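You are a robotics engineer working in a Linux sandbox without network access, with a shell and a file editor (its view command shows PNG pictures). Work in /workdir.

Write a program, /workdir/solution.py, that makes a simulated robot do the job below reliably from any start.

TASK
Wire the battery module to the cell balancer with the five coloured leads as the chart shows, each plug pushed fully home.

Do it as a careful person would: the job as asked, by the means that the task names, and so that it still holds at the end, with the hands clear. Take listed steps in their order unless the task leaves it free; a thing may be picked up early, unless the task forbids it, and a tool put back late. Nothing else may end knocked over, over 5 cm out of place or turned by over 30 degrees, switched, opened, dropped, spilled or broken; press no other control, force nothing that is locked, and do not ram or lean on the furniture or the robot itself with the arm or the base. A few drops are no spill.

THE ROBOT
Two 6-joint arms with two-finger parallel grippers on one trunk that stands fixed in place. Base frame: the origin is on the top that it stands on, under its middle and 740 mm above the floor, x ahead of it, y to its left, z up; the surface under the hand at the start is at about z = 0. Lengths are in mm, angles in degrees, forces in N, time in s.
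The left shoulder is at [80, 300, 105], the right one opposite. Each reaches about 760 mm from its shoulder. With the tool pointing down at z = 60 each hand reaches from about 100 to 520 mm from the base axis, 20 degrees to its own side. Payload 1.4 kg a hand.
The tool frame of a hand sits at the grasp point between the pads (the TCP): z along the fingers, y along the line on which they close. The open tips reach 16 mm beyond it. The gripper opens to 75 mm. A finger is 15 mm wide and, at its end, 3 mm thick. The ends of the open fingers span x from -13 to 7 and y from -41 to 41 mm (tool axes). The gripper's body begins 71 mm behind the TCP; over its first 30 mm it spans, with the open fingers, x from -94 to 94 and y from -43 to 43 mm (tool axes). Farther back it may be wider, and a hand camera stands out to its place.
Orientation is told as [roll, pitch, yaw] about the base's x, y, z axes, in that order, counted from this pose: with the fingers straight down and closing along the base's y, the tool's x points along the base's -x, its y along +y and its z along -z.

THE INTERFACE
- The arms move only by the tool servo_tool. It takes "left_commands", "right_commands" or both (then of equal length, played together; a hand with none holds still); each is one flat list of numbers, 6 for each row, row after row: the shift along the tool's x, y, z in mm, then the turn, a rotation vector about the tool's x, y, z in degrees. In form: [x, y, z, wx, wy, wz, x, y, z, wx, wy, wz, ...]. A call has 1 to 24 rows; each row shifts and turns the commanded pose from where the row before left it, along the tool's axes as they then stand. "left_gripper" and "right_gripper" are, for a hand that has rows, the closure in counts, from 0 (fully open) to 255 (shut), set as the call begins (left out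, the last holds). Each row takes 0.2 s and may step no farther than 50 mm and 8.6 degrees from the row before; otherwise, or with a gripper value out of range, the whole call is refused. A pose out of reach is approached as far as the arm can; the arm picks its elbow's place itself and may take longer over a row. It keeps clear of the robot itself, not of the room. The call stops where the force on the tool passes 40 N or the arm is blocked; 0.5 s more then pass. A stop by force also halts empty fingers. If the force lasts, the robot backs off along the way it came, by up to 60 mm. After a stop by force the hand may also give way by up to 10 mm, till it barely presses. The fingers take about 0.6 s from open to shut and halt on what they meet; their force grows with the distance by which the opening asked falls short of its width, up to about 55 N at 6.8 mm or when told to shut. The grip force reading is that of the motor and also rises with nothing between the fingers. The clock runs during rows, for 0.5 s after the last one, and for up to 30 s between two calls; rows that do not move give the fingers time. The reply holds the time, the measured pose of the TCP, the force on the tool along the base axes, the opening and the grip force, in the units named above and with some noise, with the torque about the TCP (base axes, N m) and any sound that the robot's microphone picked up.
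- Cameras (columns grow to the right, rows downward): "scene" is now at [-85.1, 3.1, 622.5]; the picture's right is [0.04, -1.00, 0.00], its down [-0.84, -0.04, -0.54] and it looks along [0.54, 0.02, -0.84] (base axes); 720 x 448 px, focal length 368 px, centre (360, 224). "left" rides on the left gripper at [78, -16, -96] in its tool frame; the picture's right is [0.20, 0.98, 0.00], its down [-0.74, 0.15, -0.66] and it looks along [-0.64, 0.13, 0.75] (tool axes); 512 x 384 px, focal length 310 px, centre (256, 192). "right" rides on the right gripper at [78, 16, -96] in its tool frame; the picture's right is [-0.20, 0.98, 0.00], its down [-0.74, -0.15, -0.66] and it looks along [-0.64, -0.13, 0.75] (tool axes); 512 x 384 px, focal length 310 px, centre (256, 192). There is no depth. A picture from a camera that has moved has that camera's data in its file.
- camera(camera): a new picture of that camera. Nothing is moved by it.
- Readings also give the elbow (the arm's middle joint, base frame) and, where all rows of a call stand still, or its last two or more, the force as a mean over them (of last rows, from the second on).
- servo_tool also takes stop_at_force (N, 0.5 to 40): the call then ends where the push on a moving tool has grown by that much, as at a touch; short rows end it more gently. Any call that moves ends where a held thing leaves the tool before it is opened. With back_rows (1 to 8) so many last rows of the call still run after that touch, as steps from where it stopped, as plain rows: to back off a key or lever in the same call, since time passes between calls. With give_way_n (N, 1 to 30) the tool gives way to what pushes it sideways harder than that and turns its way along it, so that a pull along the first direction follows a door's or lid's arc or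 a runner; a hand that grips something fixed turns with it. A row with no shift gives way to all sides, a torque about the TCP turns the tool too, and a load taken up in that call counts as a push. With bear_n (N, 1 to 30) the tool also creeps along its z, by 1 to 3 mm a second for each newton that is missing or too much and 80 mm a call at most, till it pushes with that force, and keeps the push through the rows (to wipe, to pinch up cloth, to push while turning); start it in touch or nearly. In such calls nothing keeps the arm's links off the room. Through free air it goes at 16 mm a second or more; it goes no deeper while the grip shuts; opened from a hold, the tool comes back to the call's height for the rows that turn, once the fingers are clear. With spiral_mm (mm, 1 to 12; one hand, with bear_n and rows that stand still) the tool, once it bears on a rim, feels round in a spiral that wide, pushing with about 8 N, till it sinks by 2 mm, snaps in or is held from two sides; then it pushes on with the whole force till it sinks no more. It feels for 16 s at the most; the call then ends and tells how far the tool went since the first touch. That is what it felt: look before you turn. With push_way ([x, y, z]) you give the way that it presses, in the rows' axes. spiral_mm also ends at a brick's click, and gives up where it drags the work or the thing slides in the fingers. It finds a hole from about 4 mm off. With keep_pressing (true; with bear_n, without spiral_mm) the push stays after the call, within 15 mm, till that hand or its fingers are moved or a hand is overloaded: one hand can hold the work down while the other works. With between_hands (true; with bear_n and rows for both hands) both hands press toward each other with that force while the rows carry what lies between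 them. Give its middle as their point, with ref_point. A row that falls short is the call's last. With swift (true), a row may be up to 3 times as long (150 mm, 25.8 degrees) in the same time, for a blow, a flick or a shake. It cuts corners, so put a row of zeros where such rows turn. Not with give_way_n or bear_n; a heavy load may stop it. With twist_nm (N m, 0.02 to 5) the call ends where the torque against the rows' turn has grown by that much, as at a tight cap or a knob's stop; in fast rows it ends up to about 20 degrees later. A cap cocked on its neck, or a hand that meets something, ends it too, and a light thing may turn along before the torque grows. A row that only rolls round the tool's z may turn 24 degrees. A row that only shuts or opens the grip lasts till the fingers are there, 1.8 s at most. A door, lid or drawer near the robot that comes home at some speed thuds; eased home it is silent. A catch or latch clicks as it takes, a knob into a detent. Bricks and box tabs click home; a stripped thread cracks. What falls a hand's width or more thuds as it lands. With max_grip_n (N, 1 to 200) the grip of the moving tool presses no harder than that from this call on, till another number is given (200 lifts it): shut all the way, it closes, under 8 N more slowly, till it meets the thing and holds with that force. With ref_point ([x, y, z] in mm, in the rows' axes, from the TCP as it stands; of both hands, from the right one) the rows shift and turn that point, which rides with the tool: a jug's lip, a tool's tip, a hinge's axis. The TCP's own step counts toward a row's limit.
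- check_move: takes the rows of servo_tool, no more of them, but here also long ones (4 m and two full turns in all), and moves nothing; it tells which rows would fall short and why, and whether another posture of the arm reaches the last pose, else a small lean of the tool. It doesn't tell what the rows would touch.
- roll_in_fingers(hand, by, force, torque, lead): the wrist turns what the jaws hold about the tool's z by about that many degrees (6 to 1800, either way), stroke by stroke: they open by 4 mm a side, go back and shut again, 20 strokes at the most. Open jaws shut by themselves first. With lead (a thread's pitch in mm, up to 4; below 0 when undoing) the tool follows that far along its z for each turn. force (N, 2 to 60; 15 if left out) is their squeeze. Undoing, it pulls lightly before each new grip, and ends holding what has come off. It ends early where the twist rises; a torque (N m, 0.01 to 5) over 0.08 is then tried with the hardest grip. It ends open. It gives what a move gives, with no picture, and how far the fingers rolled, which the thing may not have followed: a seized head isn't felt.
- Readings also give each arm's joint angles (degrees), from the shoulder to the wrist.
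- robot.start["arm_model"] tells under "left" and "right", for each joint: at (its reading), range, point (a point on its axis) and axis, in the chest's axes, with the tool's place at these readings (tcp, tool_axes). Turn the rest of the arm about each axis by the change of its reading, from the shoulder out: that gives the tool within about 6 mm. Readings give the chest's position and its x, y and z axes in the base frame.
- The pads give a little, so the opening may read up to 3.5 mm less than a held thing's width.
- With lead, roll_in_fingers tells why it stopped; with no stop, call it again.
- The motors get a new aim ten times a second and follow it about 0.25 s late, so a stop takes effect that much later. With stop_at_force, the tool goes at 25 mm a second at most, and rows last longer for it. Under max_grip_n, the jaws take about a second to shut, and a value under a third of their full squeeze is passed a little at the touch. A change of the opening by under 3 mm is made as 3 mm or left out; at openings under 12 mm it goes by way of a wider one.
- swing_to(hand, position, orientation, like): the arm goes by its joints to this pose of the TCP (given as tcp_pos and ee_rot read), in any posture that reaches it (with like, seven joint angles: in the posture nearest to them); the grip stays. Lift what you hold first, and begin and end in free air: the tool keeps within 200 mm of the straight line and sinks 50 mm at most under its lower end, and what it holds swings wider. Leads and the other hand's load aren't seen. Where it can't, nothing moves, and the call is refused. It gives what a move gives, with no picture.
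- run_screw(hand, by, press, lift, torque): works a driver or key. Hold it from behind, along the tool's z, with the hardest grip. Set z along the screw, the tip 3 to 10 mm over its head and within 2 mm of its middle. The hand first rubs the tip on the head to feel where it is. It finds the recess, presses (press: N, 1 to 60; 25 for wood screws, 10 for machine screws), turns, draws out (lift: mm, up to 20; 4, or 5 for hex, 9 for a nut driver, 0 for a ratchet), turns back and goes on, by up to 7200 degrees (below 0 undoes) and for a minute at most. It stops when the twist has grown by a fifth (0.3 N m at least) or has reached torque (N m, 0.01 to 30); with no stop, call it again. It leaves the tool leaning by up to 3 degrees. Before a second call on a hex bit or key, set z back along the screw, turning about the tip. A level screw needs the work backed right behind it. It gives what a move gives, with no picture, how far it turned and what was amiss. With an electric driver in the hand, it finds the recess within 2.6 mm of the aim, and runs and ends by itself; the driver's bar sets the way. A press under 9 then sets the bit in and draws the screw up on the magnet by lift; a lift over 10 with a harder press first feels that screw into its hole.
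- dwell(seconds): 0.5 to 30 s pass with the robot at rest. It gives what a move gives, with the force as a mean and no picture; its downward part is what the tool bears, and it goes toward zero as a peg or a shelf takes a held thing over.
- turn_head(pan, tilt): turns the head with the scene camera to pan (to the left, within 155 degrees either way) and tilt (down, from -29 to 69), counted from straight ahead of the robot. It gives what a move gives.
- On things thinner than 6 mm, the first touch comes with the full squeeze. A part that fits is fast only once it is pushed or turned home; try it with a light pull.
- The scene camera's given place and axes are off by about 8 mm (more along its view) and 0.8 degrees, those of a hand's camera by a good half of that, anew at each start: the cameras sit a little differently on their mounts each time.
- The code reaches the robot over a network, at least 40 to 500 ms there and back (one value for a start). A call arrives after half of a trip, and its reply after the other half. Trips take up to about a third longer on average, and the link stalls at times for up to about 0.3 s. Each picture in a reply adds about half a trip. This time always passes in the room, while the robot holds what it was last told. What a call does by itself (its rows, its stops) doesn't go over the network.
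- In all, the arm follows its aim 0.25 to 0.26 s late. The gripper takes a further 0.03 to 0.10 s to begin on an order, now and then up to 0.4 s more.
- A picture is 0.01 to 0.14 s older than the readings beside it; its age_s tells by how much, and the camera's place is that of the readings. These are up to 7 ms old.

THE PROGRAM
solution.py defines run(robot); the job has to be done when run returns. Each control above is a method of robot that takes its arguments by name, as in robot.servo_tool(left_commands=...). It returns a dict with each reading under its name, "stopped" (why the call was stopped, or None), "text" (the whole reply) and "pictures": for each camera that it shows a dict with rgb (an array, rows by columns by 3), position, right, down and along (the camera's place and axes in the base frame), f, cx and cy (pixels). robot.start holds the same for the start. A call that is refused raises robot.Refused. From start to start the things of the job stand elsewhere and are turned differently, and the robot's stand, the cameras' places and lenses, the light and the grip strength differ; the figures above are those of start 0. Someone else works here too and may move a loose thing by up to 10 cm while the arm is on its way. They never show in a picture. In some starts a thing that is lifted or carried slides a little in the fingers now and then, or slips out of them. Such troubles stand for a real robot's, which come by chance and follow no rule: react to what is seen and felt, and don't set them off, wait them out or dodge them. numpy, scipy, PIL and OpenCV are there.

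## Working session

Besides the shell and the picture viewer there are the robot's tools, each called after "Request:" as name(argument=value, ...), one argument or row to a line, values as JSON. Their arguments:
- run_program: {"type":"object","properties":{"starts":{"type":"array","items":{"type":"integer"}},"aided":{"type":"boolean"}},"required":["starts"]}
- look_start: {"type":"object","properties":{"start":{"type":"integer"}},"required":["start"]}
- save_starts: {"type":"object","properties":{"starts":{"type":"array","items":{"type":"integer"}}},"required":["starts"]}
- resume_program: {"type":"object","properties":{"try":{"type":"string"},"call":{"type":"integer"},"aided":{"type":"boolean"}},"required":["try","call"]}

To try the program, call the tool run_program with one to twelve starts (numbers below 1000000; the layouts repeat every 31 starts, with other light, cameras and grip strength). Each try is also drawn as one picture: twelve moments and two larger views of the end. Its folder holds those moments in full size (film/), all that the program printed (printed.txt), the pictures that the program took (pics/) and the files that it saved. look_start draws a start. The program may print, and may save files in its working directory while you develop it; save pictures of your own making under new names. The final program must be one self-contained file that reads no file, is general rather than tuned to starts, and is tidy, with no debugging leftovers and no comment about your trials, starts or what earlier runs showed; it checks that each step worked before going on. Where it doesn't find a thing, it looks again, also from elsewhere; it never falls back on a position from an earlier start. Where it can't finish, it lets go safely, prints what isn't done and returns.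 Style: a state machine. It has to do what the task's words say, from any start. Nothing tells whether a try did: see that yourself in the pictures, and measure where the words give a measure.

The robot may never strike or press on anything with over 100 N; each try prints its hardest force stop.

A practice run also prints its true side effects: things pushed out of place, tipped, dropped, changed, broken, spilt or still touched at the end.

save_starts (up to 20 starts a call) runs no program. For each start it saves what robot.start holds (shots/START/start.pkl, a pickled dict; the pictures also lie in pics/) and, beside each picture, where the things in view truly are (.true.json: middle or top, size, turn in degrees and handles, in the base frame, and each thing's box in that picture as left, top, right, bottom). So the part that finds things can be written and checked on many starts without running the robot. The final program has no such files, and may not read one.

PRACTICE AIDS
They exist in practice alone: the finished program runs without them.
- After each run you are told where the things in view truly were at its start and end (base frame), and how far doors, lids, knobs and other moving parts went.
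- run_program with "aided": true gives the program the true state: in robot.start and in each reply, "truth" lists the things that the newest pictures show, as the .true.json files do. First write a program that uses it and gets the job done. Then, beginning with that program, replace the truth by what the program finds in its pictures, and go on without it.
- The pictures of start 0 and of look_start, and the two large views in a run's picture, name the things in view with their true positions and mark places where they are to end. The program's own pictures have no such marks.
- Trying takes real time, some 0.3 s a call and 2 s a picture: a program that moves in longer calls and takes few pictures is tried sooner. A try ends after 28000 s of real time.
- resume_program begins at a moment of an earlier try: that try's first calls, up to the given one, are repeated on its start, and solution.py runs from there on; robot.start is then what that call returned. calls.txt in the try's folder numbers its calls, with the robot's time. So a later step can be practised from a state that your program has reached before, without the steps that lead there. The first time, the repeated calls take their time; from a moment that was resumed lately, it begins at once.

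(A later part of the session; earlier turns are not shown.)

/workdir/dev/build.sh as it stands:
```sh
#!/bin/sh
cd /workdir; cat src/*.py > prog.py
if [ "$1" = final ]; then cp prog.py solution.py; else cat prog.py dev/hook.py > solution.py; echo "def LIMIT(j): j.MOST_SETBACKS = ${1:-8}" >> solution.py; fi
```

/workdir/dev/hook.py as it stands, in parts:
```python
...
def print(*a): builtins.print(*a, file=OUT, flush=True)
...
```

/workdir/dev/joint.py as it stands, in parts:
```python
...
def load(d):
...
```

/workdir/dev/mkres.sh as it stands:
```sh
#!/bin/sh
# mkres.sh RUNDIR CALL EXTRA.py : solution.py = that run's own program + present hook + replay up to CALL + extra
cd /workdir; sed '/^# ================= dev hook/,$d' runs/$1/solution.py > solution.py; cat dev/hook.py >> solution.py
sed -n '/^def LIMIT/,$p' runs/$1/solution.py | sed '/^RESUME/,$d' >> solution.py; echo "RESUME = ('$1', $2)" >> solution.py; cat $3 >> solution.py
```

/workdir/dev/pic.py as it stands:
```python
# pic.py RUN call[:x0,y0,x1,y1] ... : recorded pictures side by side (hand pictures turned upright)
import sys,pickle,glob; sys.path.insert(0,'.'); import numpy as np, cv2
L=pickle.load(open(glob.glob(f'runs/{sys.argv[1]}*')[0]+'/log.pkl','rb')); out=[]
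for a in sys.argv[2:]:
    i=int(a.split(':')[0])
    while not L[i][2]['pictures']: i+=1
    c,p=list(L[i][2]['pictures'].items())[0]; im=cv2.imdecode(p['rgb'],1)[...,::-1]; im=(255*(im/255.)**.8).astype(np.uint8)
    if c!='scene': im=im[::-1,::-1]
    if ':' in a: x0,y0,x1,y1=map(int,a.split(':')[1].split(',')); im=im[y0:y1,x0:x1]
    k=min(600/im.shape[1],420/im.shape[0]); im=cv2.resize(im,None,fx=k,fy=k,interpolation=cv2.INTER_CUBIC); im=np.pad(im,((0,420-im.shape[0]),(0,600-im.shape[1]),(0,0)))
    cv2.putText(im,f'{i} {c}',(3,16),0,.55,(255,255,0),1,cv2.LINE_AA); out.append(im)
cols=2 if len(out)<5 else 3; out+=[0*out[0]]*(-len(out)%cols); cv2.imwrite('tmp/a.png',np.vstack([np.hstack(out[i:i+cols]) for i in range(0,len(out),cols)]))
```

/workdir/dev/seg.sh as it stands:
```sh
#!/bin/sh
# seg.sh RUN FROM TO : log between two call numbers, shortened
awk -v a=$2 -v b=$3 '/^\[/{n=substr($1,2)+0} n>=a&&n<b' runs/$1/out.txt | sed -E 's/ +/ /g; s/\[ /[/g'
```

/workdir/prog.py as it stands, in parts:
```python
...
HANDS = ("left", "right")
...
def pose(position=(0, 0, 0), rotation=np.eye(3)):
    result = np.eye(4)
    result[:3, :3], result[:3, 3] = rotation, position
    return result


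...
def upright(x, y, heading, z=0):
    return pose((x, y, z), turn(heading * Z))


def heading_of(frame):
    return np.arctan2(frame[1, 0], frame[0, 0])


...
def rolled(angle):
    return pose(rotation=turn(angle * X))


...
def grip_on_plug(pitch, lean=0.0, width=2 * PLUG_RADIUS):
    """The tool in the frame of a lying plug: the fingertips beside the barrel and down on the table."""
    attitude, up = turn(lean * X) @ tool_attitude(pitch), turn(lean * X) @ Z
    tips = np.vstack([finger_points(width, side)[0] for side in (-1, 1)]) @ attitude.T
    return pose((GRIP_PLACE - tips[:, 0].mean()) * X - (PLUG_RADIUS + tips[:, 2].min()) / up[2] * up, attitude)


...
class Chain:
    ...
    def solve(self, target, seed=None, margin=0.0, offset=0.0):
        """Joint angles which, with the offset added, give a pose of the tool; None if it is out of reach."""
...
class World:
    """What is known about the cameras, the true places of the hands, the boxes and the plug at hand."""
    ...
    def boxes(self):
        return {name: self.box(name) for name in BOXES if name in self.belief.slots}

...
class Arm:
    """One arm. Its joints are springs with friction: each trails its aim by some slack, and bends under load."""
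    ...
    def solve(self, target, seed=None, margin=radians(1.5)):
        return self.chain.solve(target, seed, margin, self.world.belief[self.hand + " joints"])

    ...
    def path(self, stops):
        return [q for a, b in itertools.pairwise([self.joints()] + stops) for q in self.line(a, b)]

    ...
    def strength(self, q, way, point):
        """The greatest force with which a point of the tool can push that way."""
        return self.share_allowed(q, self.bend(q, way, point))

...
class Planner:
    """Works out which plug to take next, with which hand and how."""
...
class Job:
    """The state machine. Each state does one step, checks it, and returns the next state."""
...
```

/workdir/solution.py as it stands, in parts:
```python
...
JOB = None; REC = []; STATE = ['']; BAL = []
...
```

```bash
cd /workdir
cat > tmp/str.py <<'EOF'
import sys,pickle; sys.path.insert(0,'.')
from prog import *
B=pickle.load(open('tmp/boxes.pkl','rb'))
class R: pass
r=R(); r.start=pickle.load(open('shots/0/start.pkl','rb')); w=World(r); arms={h:Arm(w,h) for h in HANDS}
import collections
print([f"{s}:({b[0][0,3]:.0f},{b[0][1,3]:.0f},{np.degrees(heading_of(b[0])):.0f})/({b[1][0,3]:.0f},{b[1][1,3]:.0f})" for s,b in sorted(B.items())])
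for pitch in (45,53):
  H=inv(grip_on_plug(radians(pitch)))@pose(-1.7*Z)
  for h in ('right',):
    a=arms[h]
    for x in (370,420,465):
        line=f'p{pitch} x{x}: '
        for y in (-260,-200,-140,-80,0,80,160,230):
            S=upright(x,y,0,40); fs=[]
            for lean in (0,-15,-30):
                q=a.solve(S@rolled(radians(lean))@inv(H),margin=radians(4))
                fs.append('--' if q is None or q[2]<a.LEAST_ELBOW else f'{a.strength(q,X,H[:3,3]):2.0f}')
            line+=f' y{y}:'+'/'.join(fs)
        print(line)
EOF
python3 tmp/str.py
```

```text
['0:(396,126,-3)/(368,-88)', '1:(447,78,1)/(421,-139)', '2:(457,17,5)/(419,-187)', '3:(434,70,0)/(421,-139)', '4:(398,124,7)/(370,-88)', '5:(409,85,4)/(421,-137)', '6:(414,83,-2)/(419,-137)', '7:(456,129,-4)/(421,-89)', '8:(420,80,6)/(420,-138)', '9:(449,167,7)/(426,-44)', '10:(420,78,0)/(420,-138)', '11:(458,127,2)/(420,-89)', '12:(458,74,6)/(421,-137)', '13:(427,120,5)/(421,-89)', '14:(419,78,-2)/(423,-139)', '15:(402,80,1)/(422,-138)', '16:(456,179,1)/(421,-39)', '17:(434,76,-1)/(422,-138)', '18:(468,169,5)/(421,-39)', '19:(454,68,13)/(421,-138)', '20:(411,88,-5)/(419,-137)', '21:(435,-34,10)/(422,-238)', '22:(417,80,7)/(422,-139)', '23:(431,68,4)/(423,-138)', '24:(405,84,-1)/(419,-138)', '25:(405,128,-3)/(420,-89)', '26:(427,80,-3)/(420,-138)', '27:(460,66,13)/(421,-138)', '28:(430,-20,5)/(419,-237)', '29:(508,95,-27)/(343,-40)', '30:(400,74,0)/(419,-137)']
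p45 x370:  y-260:23/24/28 y-200:25/27/31 y-140:28/31/35 y-80:32/35/40 y0:38/41/39 y80:37/37/-- y160:35/--/-- y230:--/--/--
p45 x420:  y-260:23/24/27 y-200:24/26/29 y-140:26/28/32 y-80:29/31/35 y0:33/36/41 y80:38/41/-- y160:37/--/-- y230:--/--/--
p45 x465:  y-260:22/24/26 y-200:23/25/28 y-140:25/27/30 y-80:27/29/33 y0:31/33/37 y80:35/37/-- y160:--/--/-- y230:--/--/--
p53 x370:  y-260:25/27/31 y-200:28/31/35 y-140:32/35/40 y-80:37/41/46 y0:45/47/46 y80:41/42/41 y160:39/39/-- y230:--/--/--
p53 x420:  y-260:25/27/30 y-200:27/29/33 y-140:30/32/36 y-80:33/35/40 y0:38/41/46 y80:44/47/48 y160:42/--/-- y230:--/--/--
p53 x465:  y-260:25/26/29 y-200:26/28/31 y-140:28/30/34 y-80:31/33/37 y0:35/37/41 y80:40/42/46 y160:45/--/-- y230:--/--/--
```

```bash
cd /workdir && cat > dev/state.py <<'EOF'
# load(run, call): present code's World/Planner in the state that the run's own program had just before that call
import sys,pickle,os,glob,importlib.util; sys.path.insert(0,'.'); os.environ['OUTF']='tmp/replay.txt'
import numpy as np, cv2, prog
from prog import *
np.set_printoptions(suppress=True,precision=1,linewidth=200)
def brief(F): return f"({F[0,3]:.0f} {F[1,3]:.0f} h{np.degrees(heading_of(F)):.0f})"
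def dec(r): return dict(r,pictures={c:dict(p,rgb=cv2.imdecode(p['rgb'],1)) for c,p in r['pictures'].items()})
LOGS={}
def log(run):
    if run not in LOGS: LOGS[run]=pickle.load(open(f'runs/{run}/log.pkl','rb'))
    return LOGS[run]
def states(run):
    f=f'tmp/state_{run}.pkl'; L=log(run)
    if not os.path.exists(f):
        spec=importlib.util.spec_from_file_location('S',f'runs/{run}/solution.py'); S=importlib.util.module_from_spec(spec); spec.loader.exec_module(S); out={}
        class End(BaseException): pass
        class Play:
            class Refused(Exception): pass
            def __init__(s): s.start=dec(L[0][2]); s.i=0
            def __getattr__(s,name):
                def g(**k):
                    s.i+=1
                    if s.i>=len(L) or L[s.i][0]!=name: raise End
                    if name=='camera':
                        w=S.JOB.world; out[s.i]=pickle.dumps((w.belief.slots,w.belief.mean,w.belief.cov,w.seated,w.last_seen_from,{k:v for k,v in w.readings.items() if k!='pictures'},w.plug_colour,w.plug_base,w.holder))
                    return dec(L[s.i][2])
                return g
        try: S.run(Play())
        except End: pass
        pickle.dump(out,open(f,'wb'))
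    return pickle.load(open(f,'rb'))
def load(run,call):
    L=log(run)
    class R:
        start=dec(L[0][2])
        def camera(s,camera): return dec(L[call][2])
    j=Job(R()); w=j.world
    w.belief.slots,w.belief.mean,w.belief.cov,w.seated,w.last_seen_from,w.readings,w.plug_colour,w.plug_base,w.holder=pickle.loads(states(run)[call])
    j.planner=Planner(w,j.arms,dict(black=0,white=1,yellow=2,blue=3,red=4))
    return j
def scene_calls(run): return [i for i,(n,k,r) in enumerate(log(run)) if n=='camera' and k['camera']=='scene']
def truth(run,call,colour): return [(t['centre'],t['yaw']+90) for t in log(run)[call][2].get('truth',[]) if t['name']==colour+' banana plug']
EOF
sh dev/build.sh; cat > tmp/t1.py <<'EOF'
import sys; sys.path.insert(0,'dev'); from state import *
for run,colour in (('016_start12','red'),('016_start6','yellow'),('016_start2','blue')):
    print(run); last=None
    for c in scene_calls(run):
        t=truth(run,c,colour)
        if t!=last: print('  ',c,t)
        last=t
EOF
python3 tmp/t1.py | cut -c1-130; for r in 12:red 6:yellow 2:blue; do grep "plugs ${r#*:}" runs/016_start${r%:*}/out.txt | tail -8 | tr -s ' ' | tr '\n' ';'; echo; done
```

```text
016_start12
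   6 [([346.0, -8.0, 6.0], 8.0), ([375.0, -45.0, 6.0], 15.0)]
   67 [([450.0, 5.0, 40.0], 5.0), ([380.0, -50.0, 6.0], 21.0)]
   83 [([455.0, 5.0, 40.0], 6.0), ([381.0, -50.0, 6.0], 21.0)]
   145 [([455.0, 5.0, 40.0], 6.0), ([393.0, -53.0, 6.0], 11.0)]
   177 [([455.0, 5.0, 40.0], 6.0), ([393.0, -57.0, 6.0], 16.0)]
   193 [([455.0, 5.0, 40.0], 6.0), ([393.0, -61.0, 6.0], 14.0)]
   222 [([455.0, 5.0, 40.0], 6.0), ([404.0, -64.0, 6.0], -66.0)]
   285 [([455.0, 5.0, 40.0], 6.0), ([404.0, -64.0, 6.0], -67.0)]
   341 [([455.0, 5.0, 40.0], 6.0), ([403.0, -64.0, 6.0], -67.0)]
016_start6
   6 [([418.0, 333.0, 6.0], 26.0), ([449.0, 270.0, 6.0], 26.0)]
   259 [([404.0, 83.0, 40.0], -1.0), ([392.0, 207.0, 6.0], 66.0)]
   289 [([404.0, 83.0, 40.0], -2.0), ([391.0, 204.0, 6.0], 70.0)]
   319 [([404.0, 83.0, 40.0], -2.0), ([390.0, 204.0, 6.0], 70.0)]
016_start2
   6 [([425.0, -372.0, 6.0], -32.0)]
   14 [([462.0, -313.0, 6.0], -32.0), ([425.0, -372.0, 6.0], -32.0)]
   138 [([425.0, -372.0, 6.0], -32.0)]
   378 [([462.0, -313.0, 6.0], -32.0), ([425.0, -372.0, 6.0], -32.0)]
   436 [([425.0, -372.0, 6.0], -32.0)]
   454 [([462.0, -313.0, 6.0], -32.0), ([425.0, -372.0, 6.0], -32.0)]
   488 [([457.0, -312.0, 6.0], -31.0), ([403.0, -223.0, 40.0], 1.0)]
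   505 [([457.0, -312.0, 6.0], -31.0), ([410.0, -222.0, 40.0], -1.0)]
 plugs red ; plugs red ; plugs red ; plugs red ; plugs red ; plugs red ; plugs red ; plugs red ;
 plugs yellow 0.83(399 209 6 h68); plugs yellow 0.89(409 207 6 h68); plugs yellow 0.90(405 211 6 h68); plugs yellow 0.88(399 209 6 h68); plugs yellow 0.90(409 207 6 h68); plugs yellow 0.88(405 211 6 h68); plugs yellow 0.88(399 209 6 h68); plugs yellow 0.91(409 207 6 h68);
 plugs blue ; plugs blue ; plugs blue ; plugs blue ; plugs blue ; plugs blue ; plugs blue ; plugs blue ;
```

```bash
cd /workdir && cat > tmp/t2.py <<'EOF'
import sys; sys.path.insert(0,'dev'); from state import *
for run in ('016_start12','016_start6','016_start2'):
    L=log(run); print(run,[(i,k['camera'][0]) for i,(n,k,r) in enumerate(L) if n=='camera'][-9:])
EOF
python3 tmp/t2.py; python3 dev/pic.py 016_start12 14:260,60,520,240 83:260,60,520,240 400:260,60,520,240 && cp tmp/a.png tmp/b1.png; grep "plugs red" runs/016_start12/out.txt | head -12 | tr -s ' '; grep "plugs blue" runs/016_start2/out.txt | head -14 | tr -s ' ' | uniq
```

```text
016_start12 [(385, 's'), (389, 's'), (391, 'l'), (394, 's'), (397, 's'), (401, 's'), (403, 'l'), (406, 's'), (409, 's')]
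016_start6 [(379, 's'), (381, 's'), (384, 's'), (388, 's'), (390, 's'), (393, 's'), (397, 's'), (399, 's'), (402, 's')]
016_start2 [(514, 's'), (516, 's'), (519, 's'), (523, 's'), (525, 's'), (528, 's'), (532, 's'), (534, 's'), (537, 's')]
 plugs red 0.91(350 -6 6 h7) 0.85(378 -42 6 h15)
 plugs red 0.91(352 -4 6 h7) 0.84(378 -42 6 h15)
 plugs red 0.98(379 -41 6 h15) 0.97(350 -4 6 h7)
 plugs red 0.81(385 -43 6 h23)
 plugs red 0.72(385 -43 6 h23)
 plugs red 0.68(398 -50 6 h7)
 plugs red 0.61(398 -50 6 h15)
 plugs red 0.66(402 -54 6 h15)
 plugs red 
 plugs red 
 plugs red 
 plugs red 
 plugs blue 0.92(440 -373 6 h-30)
 plugs blue 0.92(438 -373 6 h-30)
 plugs blue 0.91(438 -371 6 h-30)
 plugs blue 0.92(438 -371 6 h-30)
 plugs blue 0.86(434 -371 6 h-30)
 plugs blue 0.87(434 -371 6 h-30)
 plugs blue 0.89(434 -371 6 h-30)
 plugs blue 0.93(432 -373 6 h-30)
 plugs blue 0.81(440 -373 6 h-30)
```

```bash
cd /workdir && python3 dev/pic.py 016_start12 401:290,100,490,240 403 && cp tmp/a.png tmp/b1.png; python3 dev/pic.py 016_start2 14:380,60,600,214 532:380,60,600,214; python3 -c "
import cv2,numpy as np; cv2.imwrite('tmp/a.png',np.vstack([cv2.imread('tmp/b1.png'),cv2.imread('tmp/a.png')]))"
```

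```text
(no output)
```

View /workdir/tmp/a.png

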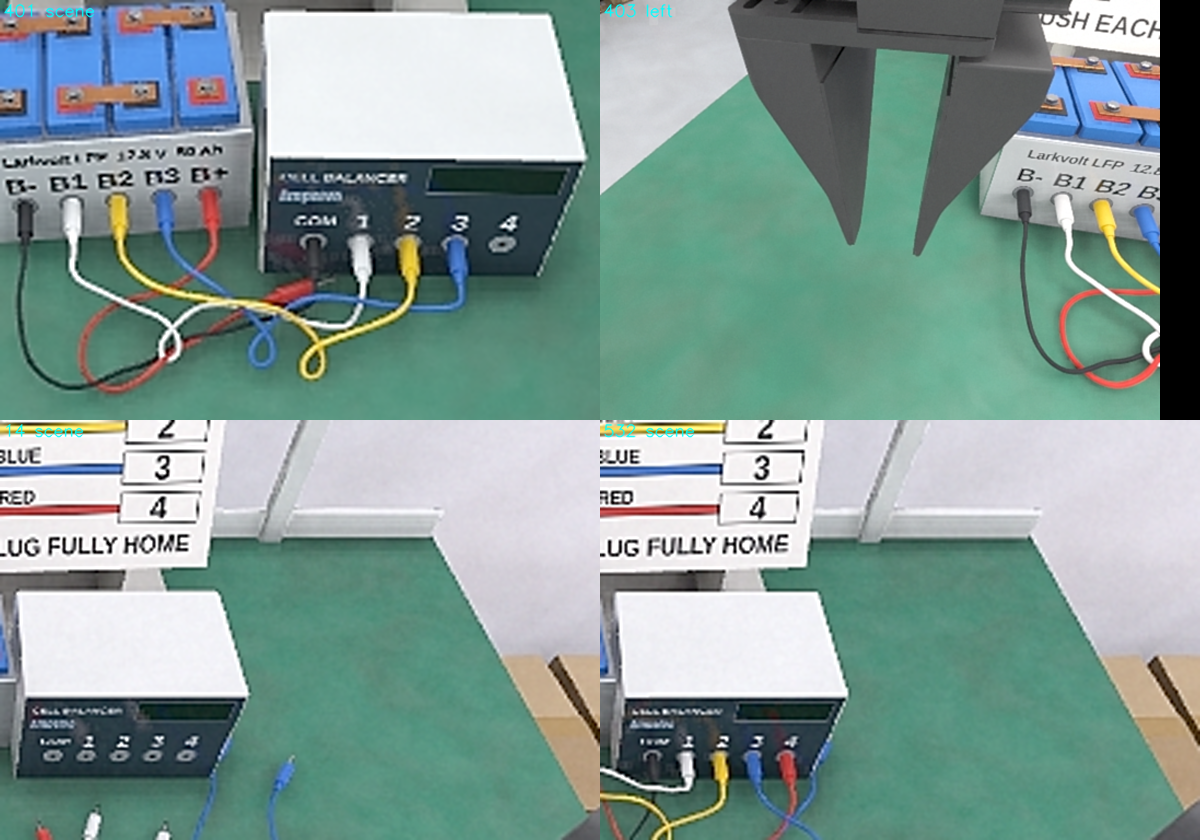

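```bash
cd /workdir && grep -E "^\[|TASK|^[a-z_]+: " runs/016_start9/out.txt | awk '/^\[/{c=$1} !/^\[/{print c,$0}' | sed -n 9,24p | cut -c1-110; sh dev/seg.sh 016_start9 165 200 | cut -c1-140 | grep -E "fit.*plug|lying|plugs white|TASK"
```

```text
[184]   == TASK Plugg white cover 0.0 (323 -15 6 h23) left module lean 30 cost 424
[185] approach: the plug isn't where it was seen
[193]   == TASK Plugg blue cover 0.0 (286 -50 6 h-15) right module lean 0 cost 4
[221]   == TASK Plugg blue cover 0.0 (238 -124 6 h-98) left balancer lean 0 cost 10
[251]   == TASK Plugg red cover 0.2 (394 68 6 h7) left balancer lean 0 cost 2
[260] carry: the hand is held back
[269]   == TASK Plugg red cover 0.5 (390 62 6 h7) right balancer lean -30 cost 419
[279] carry: the hand is held back
[289]   == TASK Drawi red cover 2.0 (355 45 6 h11) right DRAW to (213 120 6 h18) cost 812
[290] draw_clear: the lead is caught
[303]   == TASK Plugg yellow cover 0.0 (350 373 6 h-30) left module lean 30 cost -6
[315] enter: the pin didn't find the hole
[426]   == TASK Plugg yellow cover 0.0 (365 325 6 h-23) left module lean 30 cost -3
[504] push_home: the push was stopped, and the pin has come out
[515]   == TASK Plugg yellow cover 0.0 (370 412 6 h-15) left module lean 30 cost -8
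 plugs white 0.69(325 -15 6 h23)
 == TASK Plugg white cover 0.0 (325 -15 6 h23) right module lean 15 cost 20
 plugs white 0.52(333 -6 6 h30)
 fit[180] plug n=46 hits=0.48 REJ d=[-0. 0. 0.] [0. 0. 0.]
 lying err [8.7 2.9 0. ] 3.8
 plugs white 0.68(323 -15 6 h23)
 == TASK Plugg white cover 0.0 (323 -15 6 h23) left module lean 30 cost 424
 plugs white 
 plugs white 0.68(323 -15 6 h23)
 == TASK Plugg blue cover 0.0 (286 -50 6 h-15) right module lean 0 cost 4
 fit[196] plug n=46 hits=0.78 ok d=[-4.7 0.2 -0.9] [0. 2.7 -0.5]
 lying err [1.4 0.6 -0.7] -0.7
 fit[198] plug n=50 hits=0.68 ok d=[0.7 -0.1 0.7] [0.1 0.3 -0.4]
 lying err [1.1 0.6 -0.6] -0.9
```

```bash
cd /workdir && python3 dev/pic.py 016_start9 180 186 251:270,90,490,244 253 255 269:270,90,490,244
```

```text
(no output)
```

View /workdir/tmp/a.png

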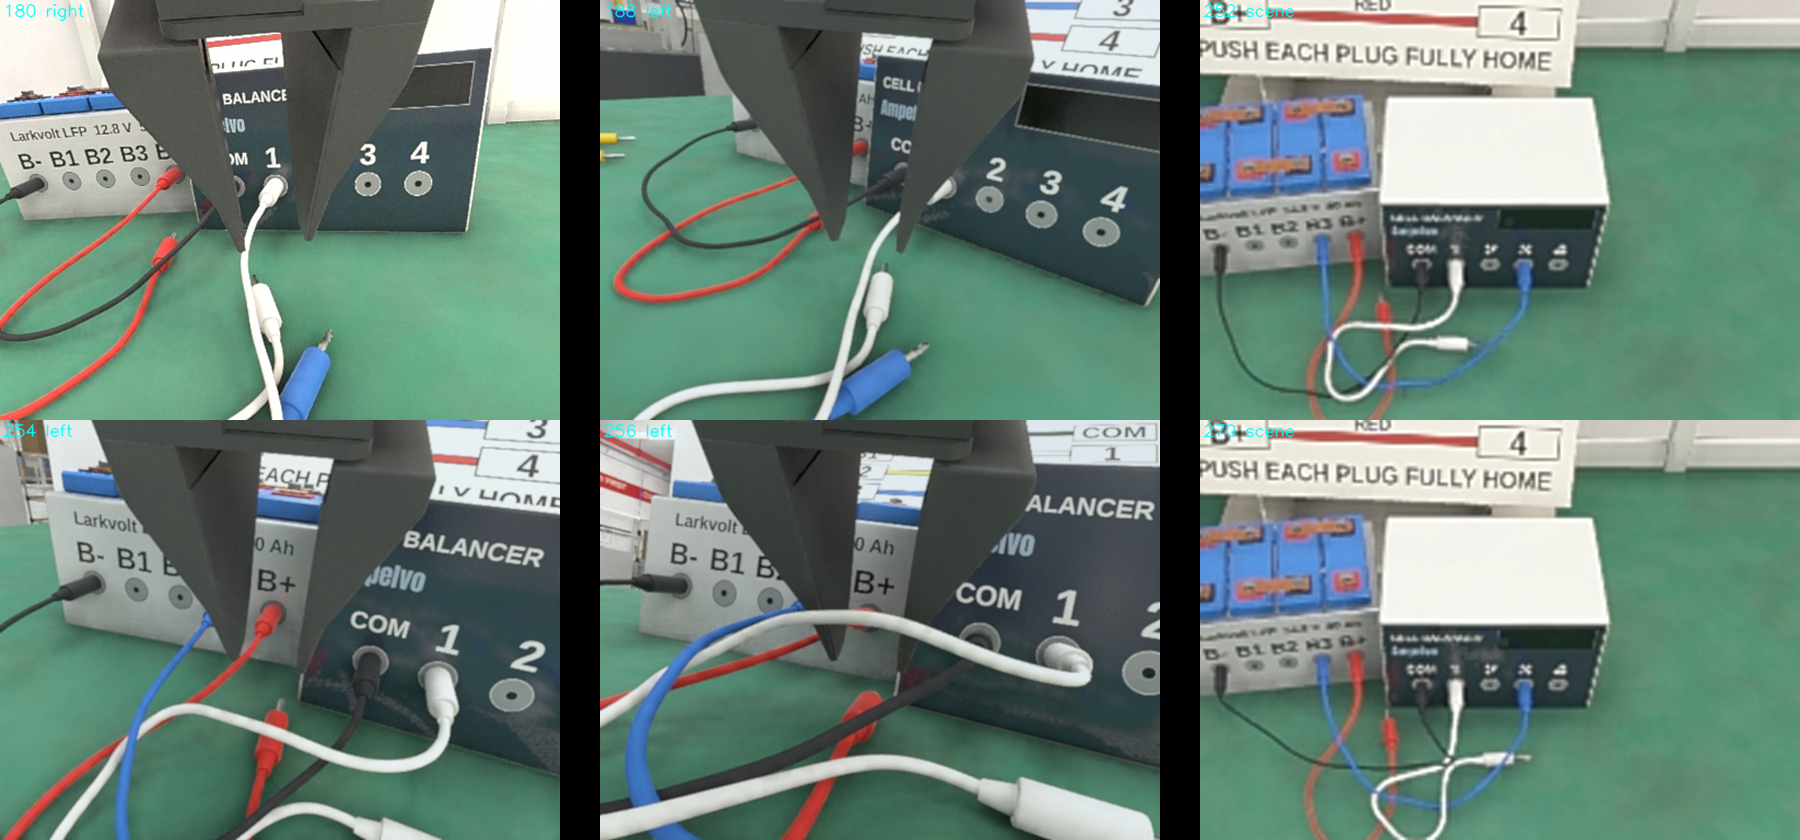

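```bash
cd /workdir && wc -l src/*.py && ls
```

```text
  218 src/a_geometry.py
  395 src/b_sight.py
  182 src/c_world.py
  235 src/d_motion.py
  603 src/e_job.py
 1633 total
dev
pics
prog.py
runs
shots
solution.py
src
start0
tmp
tools_m.py
```

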